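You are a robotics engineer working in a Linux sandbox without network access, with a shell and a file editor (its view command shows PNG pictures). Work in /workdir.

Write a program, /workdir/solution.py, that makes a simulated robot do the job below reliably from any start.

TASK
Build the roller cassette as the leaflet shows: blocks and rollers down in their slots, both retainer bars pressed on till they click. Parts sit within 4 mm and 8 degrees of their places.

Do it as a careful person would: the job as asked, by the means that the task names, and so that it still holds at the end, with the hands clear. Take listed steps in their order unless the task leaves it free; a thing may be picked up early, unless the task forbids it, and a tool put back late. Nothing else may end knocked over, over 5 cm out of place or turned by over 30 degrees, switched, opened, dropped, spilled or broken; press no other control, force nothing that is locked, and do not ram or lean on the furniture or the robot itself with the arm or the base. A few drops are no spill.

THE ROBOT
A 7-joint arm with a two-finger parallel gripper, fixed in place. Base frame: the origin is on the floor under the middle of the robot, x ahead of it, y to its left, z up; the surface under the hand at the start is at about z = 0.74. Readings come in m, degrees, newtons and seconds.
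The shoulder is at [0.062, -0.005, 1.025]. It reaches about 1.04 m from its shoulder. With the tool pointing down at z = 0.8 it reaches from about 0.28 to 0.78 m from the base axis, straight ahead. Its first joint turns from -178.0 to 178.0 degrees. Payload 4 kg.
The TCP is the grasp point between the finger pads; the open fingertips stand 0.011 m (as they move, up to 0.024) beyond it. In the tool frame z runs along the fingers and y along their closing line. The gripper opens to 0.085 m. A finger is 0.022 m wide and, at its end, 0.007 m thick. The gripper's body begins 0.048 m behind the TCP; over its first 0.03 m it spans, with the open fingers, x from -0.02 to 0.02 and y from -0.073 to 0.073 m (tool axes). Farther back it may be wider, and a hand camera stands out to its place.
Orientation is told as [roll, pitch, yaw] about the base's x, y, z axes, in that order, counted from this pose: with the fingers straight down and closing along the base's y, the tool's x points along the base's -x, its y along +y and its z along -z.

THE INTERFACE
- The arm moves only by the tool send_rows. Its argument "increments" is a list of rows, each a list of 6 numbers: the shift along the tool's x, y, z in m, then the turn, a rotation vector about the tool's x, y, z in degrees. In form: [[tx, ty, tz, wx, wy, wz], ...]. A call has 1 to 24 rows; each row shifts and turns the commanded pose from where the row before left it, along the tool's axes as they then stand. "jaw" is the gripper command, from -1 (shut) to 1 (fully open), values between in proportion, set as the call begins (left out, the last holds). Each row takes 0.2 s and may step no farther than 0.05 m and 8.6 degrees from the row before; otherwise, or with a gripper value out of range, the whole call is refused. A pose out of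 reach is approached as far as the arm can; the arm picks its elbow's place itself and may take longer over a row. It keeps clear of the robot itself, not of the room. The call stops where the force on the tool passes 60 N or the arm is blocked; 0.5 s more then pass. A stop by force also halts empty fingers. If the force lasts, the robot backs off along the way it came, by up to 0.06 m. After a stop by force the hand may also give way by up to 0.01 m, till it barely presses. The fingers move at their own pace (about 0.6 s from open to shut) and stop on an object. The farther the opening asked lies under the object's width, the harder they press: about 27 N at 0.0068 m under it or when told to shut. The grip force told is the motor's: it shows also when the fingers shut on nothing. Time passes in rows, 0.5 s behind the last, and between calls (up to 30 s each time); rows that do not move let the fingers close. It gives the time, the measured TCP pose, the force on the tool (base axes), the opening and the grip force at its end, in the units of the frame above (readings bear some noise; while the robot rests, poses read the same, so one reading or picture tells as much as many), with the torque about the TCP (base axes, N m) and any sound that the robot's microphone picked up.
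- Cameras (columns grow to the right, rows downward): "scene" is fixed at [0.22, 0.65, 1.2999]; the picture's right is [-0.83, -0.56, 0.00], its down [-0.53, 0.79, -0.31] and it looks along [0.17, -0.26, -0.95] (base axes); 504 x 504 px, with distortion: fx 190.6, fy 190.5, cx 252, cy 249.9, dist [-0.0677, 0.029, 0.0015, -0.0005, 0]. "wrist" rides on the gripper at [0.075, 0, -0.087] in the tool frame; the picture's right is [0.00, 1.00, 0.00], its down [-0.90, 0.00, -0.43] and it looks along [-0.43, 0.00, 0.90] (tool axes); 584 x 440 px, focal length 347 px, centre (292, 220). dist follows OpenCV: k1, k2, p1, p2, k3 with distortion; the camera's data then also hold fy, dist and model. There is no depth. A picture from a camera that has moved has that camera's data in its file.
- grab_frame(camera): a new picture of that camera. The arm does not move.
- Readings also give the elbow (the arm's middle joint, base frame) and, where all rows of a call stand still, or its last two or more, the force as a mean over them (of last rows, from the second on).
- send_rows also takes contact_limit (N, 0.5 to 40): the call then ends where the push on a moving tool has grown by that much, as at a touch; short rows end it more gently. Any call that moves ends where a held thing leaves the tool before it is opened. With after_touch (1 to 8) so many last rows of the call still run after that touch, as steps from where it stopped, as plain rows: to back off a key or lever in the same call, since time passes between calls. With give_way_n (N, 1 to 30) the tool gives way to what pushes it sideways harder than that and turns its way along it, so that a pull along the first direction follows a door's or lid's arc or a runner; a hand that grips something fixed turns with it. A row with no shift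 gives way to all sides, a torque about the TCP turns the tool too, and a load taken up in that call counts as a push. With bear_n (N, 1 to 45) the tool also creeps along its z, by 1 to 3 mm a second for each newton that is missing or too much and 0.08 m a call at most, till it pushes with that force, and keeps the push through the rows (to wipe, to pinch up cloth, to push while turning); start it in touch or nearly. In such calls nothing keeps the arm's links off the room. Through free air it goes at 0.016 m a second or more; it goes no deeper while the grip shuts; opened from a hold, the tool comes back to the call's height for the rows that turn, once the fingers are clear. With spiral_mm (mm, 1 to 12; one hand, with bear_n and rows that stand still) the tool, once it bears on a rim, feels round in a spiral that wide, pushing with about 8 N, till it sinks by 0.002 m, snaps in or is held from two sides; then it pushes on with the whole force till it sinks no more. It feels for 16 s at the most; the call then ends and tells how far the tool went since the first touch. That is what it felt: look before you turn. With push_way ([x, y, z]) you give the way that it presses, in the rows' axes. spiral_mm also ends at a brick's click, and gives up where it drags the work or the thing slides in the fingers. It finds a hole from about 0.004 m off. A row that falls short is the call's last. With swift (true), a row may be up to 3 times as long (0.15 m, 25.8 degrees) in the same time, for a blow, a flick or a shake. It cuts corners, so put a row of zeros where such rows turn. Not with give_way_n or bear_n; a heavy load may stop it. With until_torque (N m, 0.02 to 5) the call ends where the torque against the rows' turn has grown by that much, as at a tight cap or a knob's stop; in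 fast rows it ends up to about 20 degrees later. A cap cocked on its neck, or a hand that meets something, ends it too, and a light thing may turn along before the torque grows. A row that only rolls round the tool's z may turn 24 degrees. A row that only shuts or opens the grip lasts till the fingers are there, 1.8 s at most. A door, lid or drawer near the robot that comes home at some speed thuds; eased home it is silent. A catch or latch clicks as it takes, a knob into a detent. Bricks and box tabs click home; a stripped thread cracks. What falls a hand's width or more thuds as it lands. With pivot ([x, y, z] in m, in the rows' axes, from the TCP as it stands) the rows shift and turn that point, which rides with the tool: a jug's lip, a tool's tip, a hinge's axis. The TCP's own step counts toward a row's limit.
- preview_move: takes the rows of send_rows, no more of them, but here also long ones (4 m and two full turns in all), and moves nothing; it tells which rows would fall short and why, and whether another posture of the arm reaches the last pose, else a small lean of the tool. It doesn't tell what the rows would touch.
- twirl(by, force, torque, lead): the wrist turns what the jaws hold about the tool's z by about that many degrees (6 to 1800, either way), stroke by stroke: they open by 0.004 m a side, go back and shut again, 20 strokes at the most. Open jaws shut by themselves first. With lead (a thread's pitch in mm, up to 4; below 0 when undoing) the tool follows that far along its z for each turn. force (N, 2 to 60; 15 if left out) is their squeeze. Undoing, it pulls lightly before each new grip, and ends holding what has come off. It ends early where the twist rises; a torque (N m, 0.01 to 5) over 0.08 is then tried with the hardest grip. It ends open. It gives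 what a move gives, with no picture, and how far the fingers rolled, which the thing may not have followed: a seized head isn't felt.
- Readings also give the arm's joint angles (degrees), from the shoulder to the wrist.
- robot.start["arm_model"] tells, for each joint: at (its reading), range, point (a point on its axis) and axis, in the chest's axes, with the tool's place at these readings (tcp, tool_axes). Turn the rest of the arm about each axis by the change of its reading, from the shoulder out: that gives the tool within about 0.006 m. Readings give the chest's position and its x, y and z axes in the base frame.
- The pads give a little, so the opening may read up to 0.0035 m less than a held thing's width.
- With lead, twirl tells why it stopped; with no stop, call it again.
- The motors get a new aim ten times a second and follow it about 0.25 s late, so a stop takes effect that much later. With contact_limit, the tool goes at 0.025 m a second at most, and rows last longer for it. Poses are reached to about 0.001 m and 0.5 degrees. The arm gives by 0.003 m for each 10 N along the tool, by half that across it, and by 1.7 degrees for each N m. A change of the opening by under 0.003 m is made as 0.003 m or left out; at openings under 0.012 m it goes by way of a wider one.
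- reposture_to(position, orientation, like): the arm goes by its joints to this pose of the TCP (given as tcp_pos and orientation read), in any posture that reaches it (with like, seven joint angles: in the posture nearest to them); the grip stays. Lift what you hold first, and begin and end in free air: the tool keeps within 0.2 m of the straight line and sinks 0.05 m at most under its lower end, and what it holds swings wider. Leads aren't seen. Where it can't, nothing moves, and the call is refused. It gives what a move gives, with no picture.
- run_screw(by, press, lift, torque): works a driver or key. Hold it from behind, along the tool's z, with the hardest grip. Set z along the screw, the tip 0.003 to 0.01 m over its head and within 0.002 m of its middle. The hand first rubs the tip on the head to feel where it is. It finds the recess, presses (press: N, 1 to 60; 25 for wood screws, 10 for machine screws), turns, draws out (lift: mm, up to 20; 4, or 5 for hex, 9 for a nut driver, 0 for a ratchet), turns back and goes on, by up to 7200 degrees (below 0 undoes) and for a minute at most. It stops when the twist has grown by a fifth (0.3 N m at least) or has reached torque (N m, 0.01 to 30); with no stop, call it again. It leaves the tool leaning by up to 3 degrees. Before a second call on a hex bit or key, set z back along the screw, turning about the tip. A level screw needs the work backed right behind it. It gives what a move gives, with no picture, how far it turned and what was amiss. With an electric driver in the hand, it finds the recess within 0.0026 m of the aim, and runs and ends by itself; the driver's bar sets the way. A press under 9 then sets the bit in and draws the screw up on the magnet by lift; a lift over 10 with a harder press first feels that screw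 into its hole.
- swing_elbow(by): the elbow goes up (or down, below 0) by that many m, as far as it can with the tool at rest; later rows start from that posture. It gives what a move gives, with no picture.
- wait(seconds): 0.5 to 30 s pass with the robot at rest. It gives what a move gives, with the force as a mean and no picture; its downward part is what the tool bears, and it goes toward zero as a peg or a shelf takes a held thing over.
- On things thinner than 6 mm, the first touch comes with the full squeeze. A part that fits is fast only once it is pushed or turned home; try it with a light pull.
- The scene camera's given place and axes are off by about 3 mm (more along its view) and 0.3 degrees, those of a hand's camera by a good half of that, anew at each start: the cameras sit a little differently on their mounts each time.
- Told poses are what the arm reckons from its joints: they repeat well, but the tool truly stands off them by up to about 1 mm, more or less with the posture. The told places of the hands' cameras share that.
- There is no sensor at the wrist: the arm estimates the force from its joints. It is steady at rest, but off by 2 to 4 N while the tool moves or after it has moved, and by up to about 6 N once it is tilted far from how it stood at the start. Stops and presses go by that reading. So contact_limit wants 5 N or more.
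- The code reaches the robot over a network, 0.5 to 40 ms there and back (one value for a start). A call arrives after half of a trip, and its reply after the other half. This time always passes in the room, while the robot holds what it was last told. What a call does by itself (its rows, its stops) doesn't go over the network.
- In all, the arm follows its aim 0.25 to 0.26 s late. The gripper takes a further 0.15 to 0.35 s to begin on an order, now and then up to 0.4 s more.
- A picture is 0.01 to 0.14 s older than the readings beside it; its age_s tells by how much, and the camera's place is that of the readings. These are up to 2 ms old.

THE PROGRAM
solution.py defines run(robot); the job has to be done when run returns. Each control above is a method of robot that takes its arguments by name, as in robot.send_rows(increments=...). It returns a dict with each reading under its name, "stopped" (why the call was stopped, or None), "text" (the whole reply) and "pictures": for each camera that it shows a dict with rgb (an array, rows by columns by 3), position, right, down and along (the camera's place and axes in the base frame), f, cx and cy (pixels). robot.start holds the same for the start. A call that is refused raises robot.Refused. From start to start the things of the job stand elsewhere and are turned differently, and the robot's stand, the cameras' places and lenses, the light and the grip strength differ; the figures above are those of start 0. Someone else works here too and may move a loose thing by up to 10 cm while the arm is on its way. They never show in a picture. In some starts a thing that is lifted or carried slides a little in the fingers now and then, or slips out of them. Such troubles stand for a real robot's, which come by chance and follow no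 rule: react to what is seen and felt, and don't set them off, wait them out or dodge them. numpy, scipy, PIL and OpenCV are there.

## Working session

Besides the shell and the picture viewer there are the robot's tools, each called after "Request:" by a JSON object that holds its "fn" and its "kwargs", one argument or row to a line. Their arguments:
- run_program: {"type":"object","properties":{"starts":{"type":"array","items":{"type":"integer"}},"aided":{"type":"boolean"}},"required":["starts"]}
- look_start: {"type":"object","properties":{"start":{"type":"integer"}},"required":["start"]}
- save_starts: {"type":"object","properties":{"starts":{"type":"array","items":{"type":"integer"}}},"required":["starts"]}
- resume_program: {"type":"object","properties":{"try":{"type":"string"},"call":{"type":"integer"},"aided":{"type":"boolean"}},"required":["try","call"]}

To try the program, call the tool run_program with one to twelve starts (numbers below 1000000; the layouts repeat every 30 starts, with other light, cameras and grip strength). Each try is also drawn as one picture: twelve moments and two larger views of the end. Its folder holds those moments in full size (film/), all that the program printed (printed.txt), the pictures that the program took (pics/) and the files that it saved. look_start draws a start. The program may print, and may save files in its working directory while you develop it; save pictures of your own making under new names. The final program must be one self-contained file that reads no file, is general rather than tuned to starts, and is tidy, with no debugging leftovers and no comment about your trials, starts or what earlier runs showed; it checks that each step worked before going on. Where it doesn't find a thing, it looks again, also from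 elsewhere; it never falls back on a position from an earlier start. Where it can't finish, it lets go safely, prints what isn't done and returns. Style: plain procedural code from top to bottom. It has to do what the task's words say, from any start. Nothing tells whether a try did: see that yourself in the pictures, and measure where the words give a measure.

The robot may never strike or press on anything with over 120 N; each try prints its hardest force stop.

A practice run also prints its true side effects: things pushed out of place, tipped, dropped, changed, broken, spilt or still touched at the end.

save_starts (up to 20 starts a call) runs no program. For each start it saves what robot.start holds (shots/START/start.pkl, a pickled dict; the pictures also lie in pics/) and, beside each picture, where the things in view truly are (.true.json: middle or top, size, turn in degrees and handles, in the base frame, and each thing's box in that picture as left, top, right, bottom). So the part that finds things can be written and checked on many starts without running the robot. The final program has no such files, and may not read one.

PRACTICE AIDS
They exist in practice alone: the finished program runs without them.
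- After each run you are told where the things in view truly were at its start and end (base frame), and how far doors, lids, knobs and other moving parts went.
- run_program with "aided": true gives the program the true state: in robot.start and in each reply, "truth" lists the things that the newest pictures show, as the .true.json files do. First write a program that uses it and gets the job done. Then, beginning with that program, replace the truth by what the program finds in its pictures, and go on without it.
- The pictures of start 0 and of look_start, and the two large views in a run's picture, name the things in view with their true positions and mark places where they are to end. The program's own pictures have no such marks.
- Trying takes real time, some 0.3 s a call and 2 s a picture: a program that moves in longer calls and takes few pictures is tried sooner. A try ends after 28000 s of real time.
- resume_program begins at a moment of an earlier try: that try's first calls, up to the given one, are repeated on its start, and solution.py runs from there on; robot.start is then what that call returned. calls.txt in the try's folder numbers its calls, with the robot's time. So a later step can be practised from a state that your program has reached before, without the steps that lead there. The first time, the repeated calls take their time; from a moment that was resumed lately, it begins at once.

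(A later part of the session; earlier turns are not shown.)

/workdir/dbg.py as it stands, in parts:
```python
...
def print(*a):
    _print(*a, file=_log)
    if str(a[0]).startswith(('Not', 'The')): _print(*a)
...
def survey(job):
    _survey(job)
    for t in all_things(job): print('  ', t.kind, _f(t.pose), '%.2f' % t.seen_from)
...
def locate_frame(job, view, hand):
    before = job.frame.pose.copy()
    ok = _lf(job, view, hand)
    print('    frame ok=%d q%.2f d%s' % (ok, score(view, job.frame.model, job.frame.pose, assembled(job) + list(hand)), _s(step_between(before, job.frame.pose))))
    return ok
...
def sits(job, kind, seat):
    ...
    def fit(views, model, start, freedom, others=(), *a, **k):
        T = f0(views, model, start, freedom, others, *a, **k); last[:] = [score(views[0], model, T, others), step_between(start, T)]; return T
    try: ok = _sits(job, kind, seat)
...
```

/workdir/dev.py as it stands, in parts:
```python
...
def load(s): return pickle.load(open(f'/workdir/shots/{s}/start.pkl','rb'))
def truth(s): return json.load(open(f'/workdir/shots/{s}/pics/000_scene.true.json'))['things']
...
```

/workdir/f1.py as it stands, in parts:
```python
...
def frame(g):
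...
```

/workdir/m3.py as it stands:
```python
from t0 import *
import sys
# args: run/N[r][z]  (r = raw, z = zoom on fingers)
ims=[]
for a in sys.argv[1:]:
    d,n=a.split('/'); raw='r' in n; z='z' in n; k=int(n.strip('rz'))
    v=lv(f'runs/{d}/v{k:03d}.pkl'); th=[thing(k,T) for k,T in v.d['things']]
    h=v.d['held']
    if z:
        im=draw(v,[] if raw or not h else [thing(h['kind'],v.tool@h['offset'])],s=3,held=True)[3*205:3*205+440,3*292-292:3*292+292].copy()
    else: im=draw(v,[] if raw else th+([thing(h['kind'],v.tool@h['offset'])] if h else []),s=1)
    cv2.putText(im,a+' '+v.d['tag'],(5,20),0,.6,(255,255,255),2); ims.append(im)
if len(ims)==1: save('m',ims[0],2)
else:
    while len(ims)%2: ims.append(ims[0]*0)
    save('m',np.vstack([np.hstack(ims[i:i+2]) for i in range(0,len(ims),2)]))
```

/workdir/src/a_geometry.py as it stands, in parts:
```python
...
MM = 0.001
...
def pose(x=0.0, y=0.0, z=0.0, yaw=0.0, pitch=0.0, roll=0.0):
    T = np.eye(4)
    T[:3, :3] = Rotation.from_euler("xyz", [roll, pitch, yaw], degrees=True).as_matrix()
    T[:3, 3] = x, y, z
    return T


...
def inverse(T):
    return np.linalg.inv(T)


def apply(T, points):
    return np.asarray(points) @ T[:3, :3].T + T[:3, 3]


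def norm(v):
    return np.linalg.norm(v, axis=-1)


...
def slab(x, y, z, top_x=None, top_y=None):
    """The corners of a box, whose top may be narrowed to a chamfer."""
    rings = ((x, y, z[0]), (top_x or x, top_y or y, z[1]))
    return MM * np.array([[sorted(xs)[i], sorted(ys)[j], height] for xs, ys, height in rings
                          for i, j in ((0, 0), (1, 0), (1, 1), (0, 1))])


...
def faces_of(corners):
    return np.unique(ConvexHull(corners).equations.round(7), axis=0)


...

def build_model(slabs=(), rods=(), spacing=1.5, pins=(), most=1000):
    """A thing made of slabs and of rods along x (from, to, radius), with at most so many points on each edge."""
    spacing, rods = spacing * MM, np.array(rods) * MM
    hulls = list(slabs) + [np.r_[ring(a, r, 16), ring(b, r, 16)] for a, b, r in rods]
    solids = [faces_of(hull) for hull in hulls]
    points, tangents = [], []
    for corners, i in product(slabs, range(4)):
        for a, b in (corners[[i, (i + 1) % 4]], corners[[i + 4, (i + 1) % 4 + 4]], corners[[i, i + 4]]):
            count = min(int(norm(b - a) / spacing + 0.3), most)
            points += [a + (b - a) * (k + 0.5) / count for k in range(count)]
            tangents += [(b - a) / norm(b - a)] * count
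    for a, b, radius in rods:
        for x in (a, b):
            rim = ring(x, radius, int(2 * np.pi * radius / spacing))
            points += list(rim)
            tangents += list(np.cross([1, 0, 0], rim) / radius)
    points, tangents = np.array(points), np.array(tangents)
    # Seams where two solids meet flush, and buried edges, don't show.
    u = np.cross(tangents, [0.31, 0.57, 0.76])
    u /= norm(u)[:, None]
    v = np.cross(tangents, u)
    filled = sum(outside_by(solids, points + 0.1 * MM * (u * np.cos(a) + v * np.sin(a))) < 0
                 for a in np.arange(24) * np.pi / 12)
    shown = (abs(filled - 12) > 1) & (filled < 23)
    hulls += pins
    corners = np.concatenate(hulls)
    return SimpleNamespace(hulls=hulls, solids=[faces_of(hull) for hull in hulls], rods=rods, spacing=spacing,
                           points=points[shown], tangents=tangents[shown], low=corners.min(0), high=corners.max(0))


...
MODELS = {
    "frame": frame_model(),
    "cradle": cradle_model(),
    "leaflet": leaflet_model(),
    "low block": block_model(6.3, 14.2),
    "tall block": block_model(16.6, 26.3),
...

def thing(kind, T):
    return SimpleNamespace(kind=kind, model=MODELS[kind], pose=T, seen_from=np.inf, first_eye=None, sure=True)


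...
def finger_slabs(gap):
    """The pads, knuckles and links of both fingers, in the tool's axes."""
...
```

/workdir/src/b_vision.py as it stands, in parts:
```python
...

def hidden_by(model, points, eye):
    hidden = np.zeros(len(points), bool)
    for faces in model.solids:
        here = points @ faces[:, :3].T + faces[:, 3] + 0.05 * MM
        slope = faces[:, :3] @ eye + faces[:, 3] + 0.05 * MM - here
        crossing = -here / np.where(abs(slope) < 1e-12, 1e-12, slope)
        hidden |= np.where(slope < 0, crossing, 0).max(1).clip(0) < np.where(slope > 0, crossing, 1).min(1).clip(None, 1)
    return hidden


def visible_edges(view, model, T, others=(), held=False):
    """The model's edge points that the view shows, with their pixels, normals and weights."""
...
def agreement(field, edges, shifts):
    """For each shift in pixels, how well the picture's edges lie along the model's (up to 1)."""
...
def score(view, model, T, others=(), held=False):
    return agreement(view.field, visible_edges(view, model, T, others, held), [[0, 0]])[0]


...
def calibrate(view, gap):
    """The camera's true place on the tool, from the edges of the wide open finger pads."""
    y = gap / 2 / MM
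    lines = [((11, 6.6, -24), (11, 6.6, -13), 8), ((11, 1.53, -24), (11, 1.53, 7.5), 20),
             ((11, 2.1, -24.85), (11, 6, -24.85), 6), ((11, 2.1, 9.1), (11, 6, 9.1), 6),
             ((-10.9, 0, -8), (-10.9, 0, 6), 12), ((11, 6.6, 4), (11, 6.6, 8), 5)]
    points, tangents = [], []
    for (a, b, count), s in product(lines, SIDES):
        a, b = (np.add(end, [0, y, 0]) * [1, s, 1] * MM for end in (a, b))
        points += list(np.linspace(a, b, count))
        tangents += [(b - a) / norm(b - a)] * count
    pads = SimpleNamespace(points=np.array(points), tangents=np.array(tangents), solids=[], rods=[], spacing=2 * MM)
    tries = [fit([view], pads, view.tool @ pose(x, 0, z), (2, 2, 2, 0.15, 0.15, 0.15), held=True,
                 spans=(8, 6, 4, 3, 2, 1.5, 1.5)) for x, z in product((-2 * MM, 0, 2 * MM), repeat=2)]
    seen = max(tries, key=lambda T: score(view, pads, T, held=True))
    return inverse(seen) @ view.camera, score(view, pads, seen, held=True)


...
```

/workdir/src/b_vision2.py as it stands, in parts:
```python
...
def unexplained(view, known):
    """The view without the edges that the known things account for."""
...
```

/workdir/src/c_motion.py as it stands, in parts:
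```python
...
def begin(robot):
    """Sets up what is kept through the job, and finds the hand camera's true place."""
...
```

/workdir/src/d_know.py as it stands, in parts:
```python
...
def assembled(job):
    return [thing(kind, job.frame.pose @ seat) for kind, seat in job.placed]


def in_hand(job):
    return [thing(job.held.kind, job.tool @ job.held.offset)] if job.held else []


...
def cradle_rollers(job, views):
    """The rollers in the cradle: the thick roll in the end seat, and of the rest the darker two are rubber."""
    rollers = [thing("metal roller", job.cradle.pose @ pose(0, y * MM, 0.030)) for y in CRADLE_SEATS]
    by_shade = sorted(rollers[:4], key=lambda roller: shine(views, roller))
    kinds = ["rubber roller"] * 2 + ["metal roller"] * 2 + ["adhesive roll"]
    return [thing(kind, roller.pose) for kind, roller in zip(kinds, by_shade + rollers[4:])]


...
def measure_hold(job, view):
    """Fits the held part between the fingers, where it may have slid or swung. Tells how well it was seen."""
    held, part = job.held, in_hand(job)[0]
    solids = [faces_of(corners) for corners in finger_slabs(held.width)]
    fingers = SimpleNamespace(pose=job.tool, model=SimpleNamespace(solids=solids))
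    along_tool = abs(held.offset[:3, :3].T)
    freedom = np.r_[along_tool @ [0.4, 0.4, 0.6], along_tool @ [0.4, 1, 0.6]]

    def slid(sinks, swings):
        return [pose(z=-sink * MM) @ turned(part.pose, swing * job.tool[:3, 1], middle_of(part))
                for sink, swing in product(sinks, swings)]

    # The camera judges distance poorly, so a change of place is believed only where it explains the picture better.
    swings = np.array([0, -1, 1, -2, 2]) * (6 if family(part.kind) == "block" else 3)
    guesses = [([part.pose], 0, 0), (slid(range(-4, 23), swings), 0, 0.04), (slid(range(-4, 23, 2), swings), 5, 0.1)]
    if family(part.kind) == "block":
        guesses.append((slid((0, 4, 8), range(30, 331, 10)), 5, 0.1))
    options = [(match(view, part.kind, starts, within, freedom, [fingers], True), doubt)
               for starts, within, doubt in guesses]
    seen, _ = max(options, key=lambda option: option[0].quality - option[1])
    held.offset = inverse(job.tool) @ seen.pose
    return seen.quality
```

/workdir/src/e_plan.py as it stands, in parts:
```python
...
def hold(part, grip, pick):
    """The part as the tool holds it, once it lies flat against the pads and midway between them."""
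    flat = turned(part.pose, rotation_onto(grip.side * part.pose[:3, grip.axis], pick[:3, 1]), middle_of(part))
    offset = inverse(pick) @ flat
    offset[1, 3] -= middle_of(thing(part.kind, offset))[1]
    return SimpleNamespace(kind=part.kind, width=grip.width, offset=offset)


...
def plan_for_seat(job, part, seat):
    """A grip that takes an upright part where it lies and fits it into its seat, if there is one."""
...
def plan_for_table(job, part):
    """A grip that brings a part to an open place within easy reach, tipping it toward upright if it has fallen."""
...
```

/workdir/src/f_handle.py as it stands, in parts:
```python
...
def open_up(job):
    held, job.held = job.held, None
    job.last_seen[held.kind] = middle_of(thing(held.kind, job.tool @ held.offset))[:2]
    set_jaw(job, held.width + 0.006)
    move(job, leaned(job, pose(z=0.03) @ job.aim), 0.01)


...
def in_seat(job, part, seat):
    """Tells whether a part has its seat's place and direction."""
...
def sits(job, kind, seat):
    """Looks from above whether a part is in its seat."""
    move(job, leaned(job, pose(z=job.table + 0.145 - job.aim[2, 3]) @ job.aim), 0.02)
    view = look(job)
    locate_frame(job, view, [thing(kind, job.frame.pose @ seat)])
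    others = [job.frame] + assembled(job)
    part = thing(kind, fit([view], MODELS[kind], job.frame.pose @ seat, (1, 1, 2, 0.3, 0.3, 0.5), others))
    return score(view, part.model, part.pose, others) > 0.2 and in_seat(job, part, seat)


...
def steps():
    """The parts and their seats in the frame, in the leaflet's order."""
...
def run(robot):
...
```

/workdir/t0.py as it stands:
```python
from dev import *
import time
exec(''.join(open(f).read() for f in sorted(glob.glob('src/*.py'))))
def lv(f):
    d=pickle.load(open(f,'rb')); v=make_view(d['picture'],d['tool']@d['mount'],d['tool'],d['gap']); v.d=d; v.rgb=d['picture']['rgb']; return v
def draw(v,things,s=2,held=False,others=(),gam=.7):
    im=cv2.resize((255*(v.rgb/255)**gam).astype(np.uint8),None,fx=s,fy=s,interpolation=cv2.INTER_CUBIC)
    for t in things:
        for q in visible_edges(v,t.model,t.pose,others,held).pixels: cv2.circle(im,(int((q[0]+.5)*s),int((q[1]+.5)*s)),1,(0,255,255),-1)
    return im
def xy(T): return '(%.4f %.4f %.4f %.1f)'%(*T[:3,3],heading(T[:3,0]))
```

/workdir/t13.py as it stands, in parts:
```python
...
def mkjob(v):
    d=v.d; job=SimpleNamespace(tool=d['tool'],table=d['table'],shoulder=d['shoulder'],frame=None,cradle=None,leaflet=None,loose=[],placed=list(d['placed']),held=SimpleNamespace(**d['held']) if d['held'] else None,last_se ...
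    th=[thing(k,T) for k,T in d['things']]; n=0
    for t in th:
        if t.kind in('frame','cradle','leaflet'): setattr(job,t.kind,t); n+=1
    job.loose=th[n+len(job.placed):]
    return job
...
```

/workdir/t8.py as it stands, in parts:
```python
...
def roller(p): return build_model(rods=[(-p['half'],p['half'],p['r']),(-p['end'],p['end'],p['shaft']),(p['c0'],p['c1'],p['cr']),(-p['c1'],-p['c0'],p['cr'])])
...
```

```bash
cd /workdir && cat > t14.py <<'EOF'
from t13 import *
S=steps(); res={}
for f in sorted(glob.glob('runs/011*/v*.pkl')):
    d=pickle.load(open(f,'rb'))
    if d['tag']!='sits': continue
    v=lv(f); job=mkjob(v); n=len(job.placed)
    if n>=6: continue
    locate_frame(job,v,[thing(S[n][0],job.frame.pose@S[n][1])])
    job.placed.append(S[n]); kind,seat=S[n+6]
    others=[job.frame]+assembled(job)
    part=thing(kind,fit([v],MODELS[kind],job.frame.pose@seat,(1,1,2,.3,.3,.5),others))
    res.setdefault(kind,[]).append('%.2f/%d'%(score(v,part.model,part.pose,others),in_seat(job,part,seat)))
for k in res: print(k,*res[k])
EOF
python t14.py; grep -n -A12 "v086" runs/011_start3/log.txt | cut -c1-170 | head -30; python m3.py 011_start3/86 011_start3/87
```

```text
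tall block 0.11/1 0.13/1 0.17/1 0.21/1 0.10/1 0.11/1 0.06/1 0.14/1 0.20/1 0.09/1 0.23/1 0.24/1 0.13/1 0.18/1 0.13/1 0.11/1 0.21/1 0.22/1 0.22/1 0.22/1 0.17/1 0.15/1 0.12/1 0.19/1 0.16/1 0.22/1 0.17/1 0.14/1 0.11/1 0.13/1 0.13/1 0.11/1
rubber roller 0.28/1 0.32/1 0.30/1 0.13/1 0.19/1 0.29/1 0.32/1 0.31/1 0.30/1 0.32/1 0.24/1 0.28/1 0.32/1 0.30/1 0.26/1 0.16/1
424:  look v086 sight t=999
425-    hold ret q0.67 d[-0.4 -0.2 12.0] rot[-0.0 7.5 -0.2] ERR[-0.4 -0.7 13.5]
426-    frame ok=1 q0.70 d[2.0 0.2 -0.7 0.0 0.0 0.1]
427-  look v087 sight t=1004
428-    hold ret q0.65 d[0.1 -0.1 0.0] rot[0.1 0.0 -0.2] ERR[-0.7 -0.4 13.8]
429-    frame ok=1 q0.68 d[0.2 -0.0 -0.8 0.0 0.0 -0.1]
430-    lower ok=1 t=1010.5 miss[-0.1 -0.3 -0.7 0.0 -0.1 -0.0] F[-0.8 1.1 0.4] gap15.9  
431-    release at [85.3 -0.7 83.2 0.3 0.1 0.2]
432-    set_jaw ok=1 t=1012.5 miss[0.0 0.0 0.0 -0.0 -0.0 -0.0] F[-0.2 1.2 0.5] gap21.9  
433- -> inserted
434-  look v088 sits t=1015
435-    frame ok=1 q0.32 d[0.3 -0.1 0.4 0.0 0.0 -0.0]
436-    sits=1 retainer bar q0.80 d[-0.5 -0.7 2.6 -0.4 0.0 -0.1]
```

View /workdir/tmp/m.png

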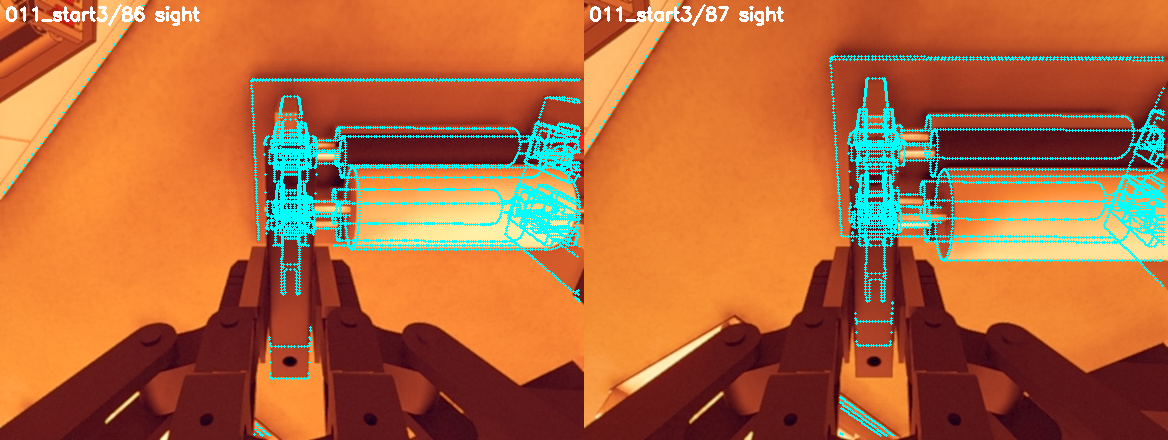

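```bash
cd /workdir && cat > t14.py <<'EOF'
from t13 import *
S=steps(); res={}
def both(v,job,kind,seat):
    others=[job.frame]+assembled(job)
    part=thing(kind,fit([v],MODELS[kind],job.frame.pose@seat,(1,1,2,.3,.3,.5),others))
    a=score(v,part.model,part.pose,others)
    u=unexplained(v,others); b=score(u,part.model,part.pose,others)
    tot=0;w=0
    for it in others:
        rest=[o for o in others if o is not it]
        e0=visible_edges(v,it.model,it.pose,rest); e1=visible_edges(v,it.model,it.pose,rest+[part])
        tot+=agreement(v.field,e0,[[0,0]])[0]*e0.weights.sum()-agreement(v.field,e1,[[0,0]])[0]*e1.weights.sum(); w+=e0.weights.sum()-e1.weights.sum()
    return a,b,a-tot/max(w,1)
for f in sorted(glob.glob('runs/011*/v*.pkl')):
    d=pickle.load(open(f,'rb'))
    if d['tag']!='sits': continue
    v=lv(f); job=mkjob(v); n=len(job.placed)
    locate_frame(job,v,[thing(S[n][0],job.frame.pose@S[n][1])])
    res.setdefault(S[n][0]+' seated',[]).append(both(v,job,*S[n]))
    if n>=6: continue
    job.placed.append(S[n]); 
    res.setdefault(S[n+6][0]+' empty',[]).append(both(v,job,*S[n+6]))
    if n in (0,2): res.setdefault(S[n][0]+' empty',[]).append(both(v,job,*S[n+1]))
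for k in sorted(res): r=np.array(res[k]); print('%-22s'%k,len(r),r.min(0).round(2),np.median(r,0).round(2),r.max(0).round(2))
EOF
python t14.py
```

```text
adhesive roll seated   6 [0.75 0.64 0.73] [0.8  0.68 0.79] [0.83 0.7  0.84]
low block empty        16 [-0.15 -0.01 -0.96] [0.07 0.03 0.07] [0.15 0.05 0.15]
low block seated       32 [0.29 0.29 0.29] [0.45 0.46 0.45] [0.63 0.59 0.63]
metal roller seated    16 [0.56 0.49 0.77] [0.61 0.54 1.05] [0.74 0.68 1.29]
retainer bar seated    12 [0.57 0.42 0.56] [0.67 0.5  0.65] [0.75 0.6  0.71]
rubber roller empty    16 [ 0.13 -0.04 -0.42] [ 0.3  -0.   -0.26] [ 0.32  0.04 -0.21]
rubber roller seated   15 [0.6  0.26 0.46] [0.72 0.37 0.55] [0.77 0.43 0.65]
tall block empty       32 [ 0.06 -0.03 -0.52] [ 0.15  0.02 -0.27] [ 0.24  0.09 -0.1 ]
tall block seated      32 [0.31 0.18 0.3 ] [0.41 0.26 0.48] [0.5  0.32 0.63]
```

```bash
cd /workdir && python - <<'EOF'
import re
def sub(f,a,b):
    s=open(f).read(); assert s.count(a)==1,(f,a,s.count(a)); open(f,'w').write(s.replace(a,b))
sub('src/f_handle.py','return score(view, part.model, part.pose, others) > 0.2 and in_seat(job, part, seat)','return score(unexplained(view, others), part.model, part.pose, others) > 0.11 and in_seat(job, part, seat)')
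sub('src/e_plan.py','return SimpleNamespace(kind=part.kind, width=grip.width, offset=offset)','return SimpleNamespace(kind=part.kind, width=grip.width, offset=offset, first_offset=offset)')
sub('src/d_know.py','held, part = job.held, in_hand(job)[0]','held = job.held\n    part = thing(held.kind, job.tool @ held.first_offset)')
sub('src/d_know.py','guesses = [([part.pose], 0, 0), (slid(range(-4, 23), swings), 0, 0.04), (slid(range(-4, 23, 2), swings), 5, 0.1)]',
 'guesses = [([part.pose, job.tool @ held.offset], 0, 0), (slid(range(-4, 23), swings), 0, 0.04),\n               (slid(range(-4, 23, 2), swings), 5, 0.1)]')
sub('dbg.py','last[:] = [score(views[0], model, T, others)','last[:] = [score(unexplained(views[0], others), model, T, others)')
EOF
cat > t5.py <<'EOF'
from t0 import *
# offline: survey + planning on recorded views
class R: pass
import sys
for s in (0,1,5,6,8,12,18,22):
    V=[lv(f'runs/008_start{s}/v{k+1:03d}.pkl') for k in range(4)]; T=truth(s); t=time.time()
    r=R(); r.start=load(s); job=begin(r); job.mount=V[0].d['mount']
    it=iter(V+V+V+V); travel=lambda *a,**k: True; look=lambda job: next(it)
    survey(job); t1=time.time()
    print(s,'leaf',job.leaflet and xy(job.leaflet.pose),'t %.1f'%(t1-t))
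    out=[]
    for p in job.loose:
        d=[norm(p.pose[:2,3]-t_['centre'][:2]) for t_ in T]; j=int(np.argmin(d)); t1=time.time()
        seat=[x for k,x in steps() if k==p.kind][-1]
        pl=plan_for_seat(job,p,seat) or plan_for_table(job,p)
        out.append('%s%s%s %.0f %s'%(p.kind[:3],'' if p.sure else '?','' if T[j]['name'][:3]==p.kind[:3] else '!!',d[j]*1e3,'NONE' if not pl else '%sp%dr%d'%('T' if pl.seat is None else '',pl.grip.pitch,pl.grip.roll))+(' %.0fs'%(time.time()-t1) if time.time()-t1>1.5 else ''))
    print('   ',len(out),' | '.join(out))
EOF
python t5.py 2>&1 | head -40
```

```text
Traceback (most recent call last):
  File "/workdir/t5.py", line 9, in <module>
    survey(job); t1=time.time()
    ~~~~~~^^^^^
  File "<string>", line 998, in survey
  File "<string>", line 830, in travel
  File "<string>", line 765, in follow
  File "<string>", line 749, in send
AttributeError: 'R' object has no attribute 'send_rows'
```

```bash
cd /workdir && sed -i 's/travel=lambda \*a,\*\*k: True; look=lambda job: next(it)/t0.travel=lambda *a,**k: True; t0.look=lambda job: next(it)/; s/^import sys/import sys,t0/' t5.py && python t5.py 2>&1 | head -40
```

```text
0 leaf (0.4931 0.6938 0.7382 -46.1) t 44.9
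    15 rub 1 p0r0 | rub 1 p0r0 | met 1 p0r0 | met 1 p0r0 | adh 0 p3r0 | low 1 p0r0 | low 0 p0r0 | tal 1 p0r0 | tal? 1 p0r0 | tal 0 p0r0 | ret? 1 Tp0r-4 | low? 1 p3r0 | low 1 Tp15r0 | tal 1 p0r0 | ret 1 p0r0
1 leaf (0.7702 0.1952 0.7381 -96.1) t 52.6
    15 rub 2 p0r0 2s | rub 2 p0r0 2s | met 11 p0r0 2s | met 1 p0r0 2s | adh 1 p0r0 | low 2 p0r0 | low 1 p0r0 | tal 1 p0r0 | tal 1 p0r0 | tal 2 p0r0 | low? 1 p0r0 | low? 1 p0r0 | tal? 1 p0r0 | ret? 1 p0r0 | ret 2 p0r0
5 leaf (0.5062 0.7279 0.7385 -49.5) t 41.6
    15 rub 1 p0r0 | rub 2 p9r0 | met 19 p0r0 | met 1 p0r4 | adh 2 p12r4 | tal 1 p0r0 | tal 1 p0r0 | low 1 p0r0 | low 1 p0r0 | low 2 Tp10r0 | tal 1 p0r0 | tal 1 p0r0 | ret 2 p0r0 | ret 2 p0r0 | low? 2 p0r0
6 leaf (0.5217 0.6617 0.7384 -51.9) t 31.2
    15 rub 2 p3r0 | rub 1 p0r0 | met 1 p0r0 | met 1 p0r0 | adh 2 p9r0 | low 1 p0r0 | low 1 p0r0 | ret 3 p0r0 | low 2 p0r0 | tal 1 p0r0 | tal 1 p0r0 | tal 1 p0r0 | tal 2 p0r0 | ret 1 p0r0 | low? 1 p0r0
8 leaf (0.5657 0.6491 0.7383 -49.3) t 45.3
    15 rub 1 p0r0 | rub 2 p0r0 | met 1 p0r0 | met 1 p0r0 | adh 1 p0r0 | low 1 p0r0 | tal 1 p0r0 | tal 0 p0r0 | low 1 p0r0 | tal 0 p0r0 | ret 0 p0r0 | low? 0 p0r0 | low 0 p0r0 | tal? 1 p0r0 | ret? 1 Tp15r0
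12 leaf (0.4047 0.6927 0.7382 -54.1) t 45.5
    15 rub 2 p0r4 5s | rub 2 p0r4 | met 12 p0r0 | met 7 p0r-8 4s | adh 2 p12r0 | low 2 p0r0 | tal 2 p0r0 | low 1 p0r0 | low 2 p0r0 | tal 1 p0r0 | tal 1 p0r0 | tal 1 p0r0 | ret 2 Tp0r4 3s | low? 1 p0r0 | ret? 2 p0r0
18 leaf (0.7393 0.2045 0.7386 -101.5) t 36.4
    13 rub 2 p0r0 | rub 2 p0r0 | met 1 p0r0 | met 1 p0r0 | adh 1 p0r0 | low 3 p0r0 | low 3 p0r0 | tal 2 p0r0 | ret 2 p0r0 | low 2 p0r0 | tal? 2 p0r0 | tal? 3 p0r0 | ret? 2 p0r0
22 leaf (0.6148 0.4962 0.7385 -51.4) t 48.1
    15 rub 1 p0r0 2s | rub 0 p0r0 2s | met 1 p0r0 2s | met 1 p0r0 2s | adh 2 p0r0 | low 1 p0r0 | low 1 p0r0 | low 1 p0r0 | tal 0 p0r0 | tal 1 p0r0 | tal 1 p-6r0 | low? 1 p0r0 | tal? 1 p0r0 | ret 2 p0r0 | ret 1 p3r0
```

```bash
cd /workdir && uptime && cat > t15.py <<'EOF'
from t0 import *
import t0,cProfile,pstats
class R: pass
s=5
V=[lv(f'runs/008_start{s}/v{k+1:03d}.pkl') for k in range(4)]; T=truth(s)
r=R(); r.start=load(s); job=begin(r); job.mount=V[0].d['mount']
it=iter(V+V+V+V); t0.travel=lambda *a,**k: True; t0.look=lambda job: next(it)
cProfile.run('survey(job)','tmp/prof'); pstats.Stats('tmp/prof').sort_stats('cumtime').print_stats(18)
for p in job.loose[:5]:
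    t=min(T,key=lambda t_:norm(p.pose[:2,3]-t_['centre'][:2])); print(p.kind,t['name'],(apply(inverse(p.pose),t['centre'])*1e3).round(1),p.seen_from)
EOF
python t15.py 2>&1 | cut -c1-130 | head -50
```

```text
 06:55:13 up  2:14,  0 users,  load average: 0.78, 0.87, 0.78
Fri Dec 25 06:55:56 2026    tmp/prof

         7022666 function calls (7022614 primitive calls) in 41.779 seconds

   Ordered by: cumulative time
   List reduced from 319 to 18 due to restriction <18>

   ncalls  tottime  percall  cumtime  percall filename:lineno(function)
        1    0.000    0.000   41.779   41.779 {built-in method builtins.exec}
        1    0.000    0.000   41.779   41.779 <string>:1(<module>)
        1    0.002    0.002   41.779   41.779 <string>:988(survey)
       69    0.003    0.000   28.248    0.409 <string>:595(match_lying)
       69    0.033    0.000   28.163    0.408 <string>:573(match)
     2740    0.725    0.000   25.882    0.009 <string>:297(visible_edges)
    27023   10.795    0.000   23.426    0.001 <string>:287(hidden_by)
      270    0.266    0.001   20.900    0.077 <string>:363(fit)
        8    0.002    0.000   20.376    2.547 <string>:956(review_parts)
     1386    0.047    0.000   18.327    0.013 <string>:348(edge_marks)
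        4    0.000    0.000   14.691    3.673 <string>:978(note_parts)
   592154   10.744    0.000   10.744    0.000 {method 'reduce' of 'numpy.ufunc' objects}
        4    0.580    0.145   10.508    2.627 <string>:440(seek_large)
        3    0.001    0.000   10.291    3.430 <string>:912(find_large)
        4    0.001    0.000    8.984    2.246 <string>:608(standing_parts)
       21    0.001    0.000    8.864    0.422 <string>:601(match_rest)
   271638    0.143    0.000    5.447    0.000 {method 'max' of 'numpy.ndarray' objects}
   270924    0.132    0.000    5.375    0.000 {method 'min' of 'numpy.ndarray' objects}


rubber roller rubber roller [-0.9  1.2 -0.3] 0.41057708306238655
rubber roller rubber roller [-1.3  2.1 -0.4] 0.4389604389917893
metal roller metal roller [ 9.7 16.1 -0.5] 0.46497500950142306
metal roller metal roller [-1.1  0.2 -0.4] 0.4216743434389963
adhesive roll adhesive roll [-0.3  2.1 -0.3] 0.4648251576086507
```

```bash
cd /workdir && cat > ed.py <<'EOF'
def sub(f,a,b):
    f=f if '/' in f or f=='dbg.py' else 'src/'+f
    s=open(f).read(); assert s.count(a)==1,(f,a,s.count(a)); open(f,'w').write(s.replace(a,b))
EOF
python - <<'EOF'
from ed import sub
sub('b_vision.py','''def hidden_by(model, points, eye):
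    hidden = np.zeros(len(points), bool)
    for faces in model.solids:
        here = points @ faces[:, :3].T + faces[:, 3] + 0.05 * MM
        slope = faces[:, :3] @ eye + faces[:, 3] + 0.05 * MM - here
        crossing = -here / np.where(abs(slope) < 1e-12, 1e-12, slope)
        hidden |= np.where(slope < 0, crossing, 0).max(1).clip(0) < np.where(slope > 0, crossing, 1).min(1).clip(None, 1)
    return hidden
''','''def behind(faces, points, eye):
    """Tells which points a convex solid hides from the eye."""
    here = faces[:, :3] @ points.T + faces[:, 3:] + 0.05 * MM
    slope = faces[:, :3] @ eye[:, None] + faces[:, 3:] + 0.05 * MM - here
    crossing = -here / np.where(abs(slope) < 1e-12, 1e-12, slope)
    return np.where(slope < 0, crossing, 0).max(0).clip(0) < np.where(slope > 0, crossing, 1).min(0).clip(None, 1)


def hidden_by(model, points, eye):
    hidden = behind(model.box, points, eye)
    if hidden.any():
        hidden[hidden] = np.any([behind(faces, points[hidden], eye) for faces in model.solids], axis=0)
    return hidden
''')
sub('a_geometry.py','''    hulls += pins
    corners = np.concatenate(hulls)
    return SimpleNamespace(hulls=hulls, solids=[faces_of(hull) for hull in hulls], rods=rods, spacing=spacing,
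                           points=points[shown], tangents=tangents[shown], low=corners.min(0), high=corners.max(0))
''','''    return solid_model(hulls + list(pins), rods=rods, spacing=spacing, points=points[shown], tangents=tangents[shown])
''')
sub('a_geometry.py','''def build_model(''','''def solid_model(hulls, **edges):
    """A thing made of convex hulls, with the box round it."""
    low, high = np.concatenate(hulls).min(0), np.concatenate(hulls).max(0)
    return SimpleNamespace(hulls=hulls, solids=[faces_of(hull) for hull in hulls], low=low, high=high,
                           box=np.c_[np.r_[np.eye(3), -np.eye(3)], np.r_[-high, low]], **edges)


def build_model(''')
sub('b_vision.py','''    pads = SimpleNamespace(points=np.array(points), tangents=np.array(tangents), solids=[], rods=[], spacing=2 * MM)
''','''    palm = slab((-20, 20), (-20, 20), (-78, -48))
    pads = solid_model([palm], points=np.array(points), tangents=np.array(tangents), rods=[], spacing=2 * MM)
''')
sub('d_know.py','''    solids = [faces_of(corners) for corners in finger_slabs(held.width)]
    fingers = SimpleNamespace(pose=job.tool, model=SimpleNamespace(solids=solids))
''','''    fingers = SimpleNamespace(pose=job.tool, model=solid_model(finger_slabs(held.width)))
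''')
sub('d_know.py','''    return [thing(kind, roller.pose) for kind, roller in zip(kinds, by_shade + rollers[4:])]''','''    return [thing(kind, roller.pose, seen_from=0.25) for kind, roller in zip(kinds, by_shade + rollers[4:])]''')
sub('a_geometry.py','''def thing(kind, T):
    return SimpleNamespace(kind=kind, model=MODELS[kind], pose=T, seen_from=np.inf, first_eye=None, sure=True)''','''def thing(kind, T, seen_from=np.inf):
    return SimpleNamespace(kind=kind, model=MODELS[kind], pose=T, seen_from=seen_from, first_eye=None, sure=True)''')
EOF
python t15.py 2>&1 | cut -c1-130 | head -20; ./build.sh; rm -f log.txt
```

```text
Fri Dec 25 06:56:55 2026    tmp/prof

         4302762 function calls (4302710 primitive calls) in 28.965 seconds

   Ordered by: cumulative time
   List reduced from 320 to 18 due to restriction <18>

   ncalls  tottime  percall  cumtime  percall filename:lineno(function)
        1    0.000    0.000   28.965   28.965 {built-in method builtins.exec}
        1    0.000    0.000   28.965   28.965 <string>:1(<module>)
        1    0.002    0.002   28.965   28.965 <string>:998(survey)
       69    0.003    0.000   14.725    0.213 <string>:605(match_lying)
       69    0.040    0.001   14.603    0.212 <string>:583(match)
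        4    0.630    0.158   11.725    2.931 <string>:450(seek_large)
      270    0.394    0.001   11.672    0.043 <string>:372(fit)
        3    0.001    0.000   11.503    3.834 <string>:922(find_large)
        8    0.002    0.000   10.131    1.266 <string>:966(review_parts)
     2740    0.891    0.000    9.442    0.003 <string>:306(visible_edges)
        4    0.000    0.000    8.861    2.215 <string>:988(note_parts)
     1386    0.053    0.000    7.741    0.006 <string>:357(edge_marks)
```

Request:
{"fn": "run_program", "kwargs": {
  "starts": [12,13,14,15,16,18]
}}

```text
start 12: the program ran to its end; ended at 813 s after 539 calls; force stops 0; side effects: none; picture: runs/012_start12/film.png
truly, at the start (base frame, m): cassette frame middle [0.312, 0.511, 0.787], turned -43.0 degrees; low bearing block middle [0.454, 0.437, 0.747], turned -96.0 degrees; low bearing block middle [0.496, 0.129, 0.747], turned 109.0 degrees; low bearing block middle [0.339, 0.227, 0.747], turned 64.0 degrees; low bearing block middle [0.234, 0.301, 0.747], turned 60.0 degrees; tall bearing block middle [0.525, 0.329, 0.753], turned -50.0 degrees; tall bearing block middle [0.507, 0.223, 0.753], turned 177.0 degrees; tall bearing block middle [0.424, 0.296, 0.753], turned -174.0 degrees; tall bearing block middle [0.408, 0.589, 0.753], turned -91.0 degrees; metal roller middle [-0.008, 0.611, 0.77], turned -45.0 degrees; rubber roller middle [0.027, 0.647, 0.77], turned -45.0 degrees; metal roller middle [0.062, 0.682, 0.77], turned -45.0 degrees; rubber roller middle [0.097, 0.718, 0.77], turned -45.0 degrees; adhesive roll middle [0.139, 0.76, 0.77], turned -45.0 degrees; retainer bar middle [0.291, 0.378, 0.749], turned 30.0 degrees; retainer bar middle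 [0.413, 0.208, 0.749], turned -140.0 degrees
truly, at the end (base frame, m): cassette frame middle [0.311, 0.511, 0.787], turned -43.0 degrees; low bearing block middle [0.235, 0.554, 0.761], turned 137.0 degrees; low bearing block middle [0.264, 0.584, 0.761], turned 137.0 degrees; tall bearing block middle [0.264, 0.585, 0.782], turned -43.0 degrees; tall bearing block middle [0.235, 0.553, 0.782], turned 137.0 degrees; metal roller middle [0.297, 0.496, 0.764], turned -43.0 degrees; rubber roller middle [0.296, 0.495, 0.789], turned -43.0 degrees; metal roller middle [0.326, 0.526, 0.764], turned -43.0 degrees; rubber roller middle [0.326, 0.527, 0.789], turned -43.0 degrees; adhesive roll middle [0.311, 0.511, 0.815], turned -43.0 degrees; retainer bar middle [0.373, 0.452, 0.836], turned -43.0 degrees; retainer bar middle [0.249, 0.569, 0.835], turned 137.0 degrees; roller cradle middle [0.069, 0.69, 0.756], turned -45.0 degrees; leaflet middle [0.481, 0.746, 0.873], turned -54.0 degrees
The cassette is built.

start 13: the program ran to its end; ended at 790 s after 527 calls; force stops 0; side effects: none; picture: runs/012_start13/film.png
truly, at the start (base frame, m): cassette frame middle [0.363, 0.341, 0.787], turned -125.0 degrees; low bearing block middle [0.846, 0.011, 0.747], turned -100.0 degrees; low bearing block middle [0.441, 0.093, 0.747], turned 141.0 degrees; low bearing block middle [0.36, 0.171, 0.747], turned -24.0 degrees; low bearing block middle [0.587, -0.011, 0.747], turned 39.0 degrees; tall bearing block middle [0.646, 0.283, 0.753], turned 159.0 degrees; tall bearing block middle [0.465, 0.15, 0.753], turned -147.0 degrees; tall bearing block middle [0.54, 0.29, 0.753], turned -13.0 degrees; tall bearing block middle [0.586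, 0.074, 0.753], turned -39.0 degrees; metal roller middle [0.166, 0.426, 0.77], turned -33.0 degrees; rubber roller middle [0.193, 0.468, 0.77], turned -33.0 degrees; metal roller middle [0.221, 0.51, 0.77], turned -33.0 degrees; rubber roller middle [0.248, 0.552, 0.77], turned -33.0 degrees; adhesive roll middle [0.281, 0.602, 0.77], turned -33.0 degrees; retainer bar middle [0.562, 0.406, 0.749], turned -95.0 degrees; retainer bar middle [0.683, 0.212, 0.749], turned 87.0 degrees
truly, at the end (base frame, m): cassette frame middle [0.363, 0.341, 0.787], turned -125.0 degrees; low bearing block middle [0.395, 0.423, 0.761], turned -125.0 degrees; low bearing block middle [0.429, 0.399, 0.761], turned 55.0 degrees; tall bearing block middle [0.43, 0.399, 0.782], turned -125.0 degrees; tall bearing block middle [0.394, 0.423, 0.782], turned 55.0 degrees; metal roller middle [0.381, 0.329, 0.764], turned -125.0 degrees; rubber roller middle [0.381, 0.329, 0.789], turned -125.0 degrees; metal roller middle [0.345, 0.353, 0.764], turned -125.0 degrees; rubber roller middle [0.345, 0.354, 0.789], turned -125.0 degrees; adhesive roll middle [0.363, 0.341, 0.815], turned -125.0 degrees; retainer bar middle [0.412, 0.411, 0.835], turned 55.0 degrees; roller cradle middle [0.226, 0.518, 0.756], turned -33.0 degrees; leaflet middle [0.646, 0.604, 0.873], turned -51.0 degrees
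The cassette is built.

start 14: the program ran to its end; ended at 795 s after 528 calls; force stops 0; side effects: none; picture: runs/012_start14/film.png
truly, at the start (base frame, m): cassette frame middle [0.506, 0.293, 0.787], turned 131.0 degrees; low bearing block middle [0.422, 0.052, 0.747], turned -27.0 degrees; low bearing block middle [0.717, 0.158, 0.747], turned -1.0 degrees; low bearing block middle [0.755, 0.193, 0.747], turned -84.0 degrees; low bearing block middle [0.686, -0.054, 0.747], turned -119.0 degrees; tall bearing block middle [0.375, 0.169, 0.753], turned -18.0 degrees; tall bearing block middle [0.647, 0.337, 0.753], turned 45.0 degrees; tall bearing block middle [0.515, 0.078, 0.753], turned -122.0 degrees; tall bearing block middle [0.451, 0.132, 0.753], turned -68.0 degrees; metal roller middle [0.104, 0.423, 0.77], turned -66.0 degrees; rubber roller middle [0.149, 0.444, 0.77], turned -66.0 degrees; metal roller middle [0.195, 0.464, 0.77], turned -66.0 degrees; rubber roller middle [0.24, 0.485, 0.77], turned -66.0 degrees; adhesive roll middle [0.295, 0.51, 0.77], turned -66.0 degrees; retainer bar middle [0.337, 0.306, 0.749], turned 48.0 degrees; retainer bar middle [0.648, 0.182, 0.749], turned -78.0 degrees
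truly, at the end (base frame, m): cassette frame middle [0.506, 0.293, 0.787], turned 131.0 degrees; low bearing block middle [0.467, 0.371, 0.761], turned -49.0 degrees; low bearing block middle [0.435, 0.344, 0.761], turned -49.0 degrees; tall bearing block middle [0.467, 0.371, 0.782], turned -49.0 degrees; tall bearing block middle [0.435, 0.344, 0.782], turned -49.0 degrees; metal roller middle [0.491, 0.279, 0.764], turned 131.0 degrees; rubber roller middle [0.489, 0.279, 0.789], turned 131.0 degrees; metal roller middle [0.523, 0.306, 0.764], turned -49.0 degrees; rubber roller middle [0.523, 0.307, 0.789], turned -49.0 degrees; adhesive roll middle [0.506, 0.293, 0.815], turned -49.0 degrees; retainer bar middle [0.562, 0.228, 0.835], turned -49.0 degrees; retainer bar middle [0.451, 0.357, 0.835], turned -49.0 degrees; leaflet middle [0.663, 0.524, 0.873], turned -47.0 degrees; roller cradle middle [0.204, 0.468, 0.756], turned -66.0 degrees
The cassette is built.

start 15: the program ran to its end; ended at 861 s after 571 calls; force stops 0; side effects: none; picture: runs/012_start15/film.png
truly, at the start (base frame, m): cassette frame middle [0.473, 0.391, 0.787], turned 134.0 degrees; low bearing block middle [0.213, 0.328, 0.747], turned -65.0 degrees; low bearing block middle [0.542, 0.26, 0.747], turned 25.0 degrees; low bearing block middle [0.324, 0.332, 0.747], turned 109.0 degrees; low bearing block middle [0.39, 0.193, 0.747], turned 33.0 degrees; tall bearing block middle [0.461, 0.205, 0.753], turned -160.0 degrees; tall bearing block middle [0.595, 0.291, 0.753], turned -122.0 degrees; tall bearing block middle [0.636, 0.381, 0.753], turned -71.0 degrees; tall bearing block middle [0.361, 0.288, 0.753], turned -134.0 degrees; metal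 roller middle [0.169, 0.494, 0.77], turned -31.0 degrees; rubber roller middle [0.194, 0.537, 0.77], turned -31.0 degrees; metal roller middle [0.22, 0.58, 0.77], turned -31.0 degrees; rubber roller middle [0.246, 0.622, 0.77], turned -31.0 degrees; adhesive roll middle [0.277, 0.674, 0.77], turned -31.0 degrees; retainer bar middle [0.778, 0.258, 0.749], turned 47.0 degrees; retainer bar middle [0.718, 0.158, 0.749], turned -85.0 degrees
truly, at the end (base frame, m): cassette frame middle [0.473, 0.392, 0.787], turned 134.0 degrees; low bearing block middle [0.399, 0.437, 0.761], turned -46.0 degrees; low bearing block middle [0.428, 0.468, 0.761], turned -46.0 degrees; tall bearing block middle [0.398, 0.437, 0.782], turned 134.0 degrees; tall bearing block middle [0.429, 0.468, 0.782], turned -46.0 degrees; metal roller middle [0.458, 0.377, 0.764], turned -46.0 degrees; rubber roller middle [0.489, 0.407, 0.789], turned -46.0 degrees; metal roller middle [0.488, 0.407, 0.764], turned -46.0 degrees; rubber roller middle [0.457, 0.377, 0.789], turned -46.0 degrees; adhesive roll middle [0.473, 0.391, 0.815], turned -46.0 degrees; retainer bar middle [0.413, 0.452, 0.835], turned 135.0 degrees; leaflet middle [0.657, 0.601, 0.873], turned -37.0 degrees; roller cradle middle [0.225, 0.588, 0.756], turned -31.0 degrees
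The cassette is built.

start 16: the program ran to its end; ended at 863 s after 586 calls; force stops 0; side effects: none; picture: runs/012_start16/film.png
truly, at the start (base frame, m): cassette frame middle [0.312, 0.35, 0.787], turned -7.0 degrees; low bearing block middle [0.63, 0.17, 0.747], turned 57.0 degrees; low bearing block middle [0.739, 0.243, 0.747], turned -141.0 degrees; low bearing block middle [0.538, 0.361, 0.747], turned -28.0 degrees; low bearing block middle [0.456, 0.279, 0.747], turned 134.0 degrees; tall bearing block middle [0.583, 0.297, 0.753], turned 69.0 degrees; tall bearing block middle [0.393, 0.163, 0.753], turned -161.0 degrees; tall bearing block middle [0.428, 0.131, 0.753], turned -111.0 degrees; tall bearing block middle [0.542, 0.09, 0.753], turned 31.0 degrees; metal roller middle [0.095, 0.529, 0.77], turned -37.0 degrees; rubber roller middle [0.125, 0.569, 0.77], turned -37.0 degrees; metal roller middle [0.155, 0.609, 0.77], turned -37.0 degrees; rubber roller middle [0.185, 0.648, 0.77], turned -37.0 degrees; adhesive roll middle [0.221, 0.696, 0.77], turned -37.0 degrees; retainer bar middle [0.502, 0.216, 0.749], turned 162.0 degrees; retainer bar middle [0.461, 0.458, 0.749], turned -180.0 degrees
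truly, at the end (base frame, m): cassette frame middle [0.311, 0.349, 0.787], turned -8.0 degrees; low bearing block middle [0.23, 0.381, 0.761], turned 172.0 degrees; low bearing block middle [0.224, 0.34, 0.761], turned 172.0 degrees; tall bearing block middle [0.23, 0.382, 0.782], turned 172.0 degrees; tall bearing block middle [0.224, 0.339, 0.782], turned -8.0 degrees; metal roller middle [0.314, 0.37, 0.764], turned 172.0 degrees; rubber roller middle [0.314, 0.37, 0.789], turned 172.0 degrees; metal roller middle [0.308, 0.328, 0.764], turned 172.0 degrees; rubber roller middle [0.308, 0.327, 0.789], turned 172.0 degrees; adhesive roll middle [0.311, 0.349, 0.815], turned 172.0 degrees; retainer bar middle [0.227, 0.36, 0.835], turned 172.0 degrees; retainer bar middle [0.395, 0.337, 0.835], turned 172.0 degrees; roller cradle middle [0.161, 0.616, 0.756], turned -37.0 degrees; leaflet middle [0.557, 0.621, 0.873], turned -38.0 degrees
The cassette is built.

start 18: the program ran to its end; ended at 250 s after 123 calls; force stops 0; side effects: none; picture: runs/012_start18/film.png
truly, at the start (base frame, m): cassette frame middle [0.542, 0.107, 0.787], turned 48.0 degrees; low bearing block middle [0.396, -0.083, 0.747], turned 160.0 degrees; low bearing block middle [0.59, -0.073, 0.747], turned -116.0 degrees; low bearing block middle [0.356, -0.29, 0.747], turned -56.0 degrees; low bearing block middle [0.554, -0.234, 0.747], turned -42.0 degrees; tall bearing block middle [0.537, -0.17, 0.753], turned -31.0 degrees; tall bearing block middle [0.502, -0.261, 0.753], turned -119.0 degrees; tall bearing block middle [0.414, -0.177, 0.753], turned -112.0 degrees; tall bearing block middle [0.377, -0.367, 0.753], turned -28.0 degrees; metal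 roller middle [0.405, 0.437, 0.77], turned -112.0 degrees; rubber roller middle [0.452, 0.419, 0.77], turned -112.0 degrees; metal roller middle [0.498, 0.4, 0.77], turned -112.0 degrees; rubber roller middle [0.545, 0.382, 0.77], turned -112.0 degrees; adhesive roll middle [0.6, 0.36, 0.77], turned -112.0 degrees; retainer bar middle [0.484, -0.09, 0.749], turned 59.0 degrees; retainer bar middle [0.525, -0.339, 0.749], turned -112.0 degrees
truly, at the end (base frame, m): cassette frame middle [0.542, 0.107, 0.787], turned 48.0 degrees; low bearing block middle [0.47, 0.058, 0.761], turned 48.0 degrees; low bearing block middle [0.5, 0.03, 0.761], turned -132.0 degrees; low bearing block middle [0.356, -0.29, 0.747], turned -56.0 degrees; low bearing block middle [0.616, 0.156, 0.761], turned 48.0 degrees; tall bearing block middle [0.537, -0.17, 0.753], turned -31.0 degrees; tall bearing block middle [0.502, -0.261, 0.753], turned -119.0 degrees; tall bearing block middle [0.414, -0.177, 0.753], turned -112.0 degrees; tall bearing block middle [0.377, -0.367, 0.753], turned -28.0 degrees; metal roller middle [0.405, 0.437, 0.77], turned -112.0 degrees; rubber roller middle [0.452, 0.419, 0.77], turned -112.0 degrees; metal roller middle [0.498, 0.4, 0.77], turned -112.0 degrees; rubber roller middle [0.545, 0.382, 0.77], turned -112.0 degrees; adhesive roll middle [0.6, 0.36, 0.77], turned -112.0 degrees; retainer bar middle [0.484, -0.09, 0.749], turned 59.0 degrees; retainer bar middle [0.525, -0.339, 0.749], turned -112.0 degrees
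Not finished: no low block can be gripped. Still to be fitted: low block, metal roller, metal roller, tall block, tall block, tall block, tall block, rubber roller, rubber roller, adhesive roll, retainer bar, retainer bar.
```

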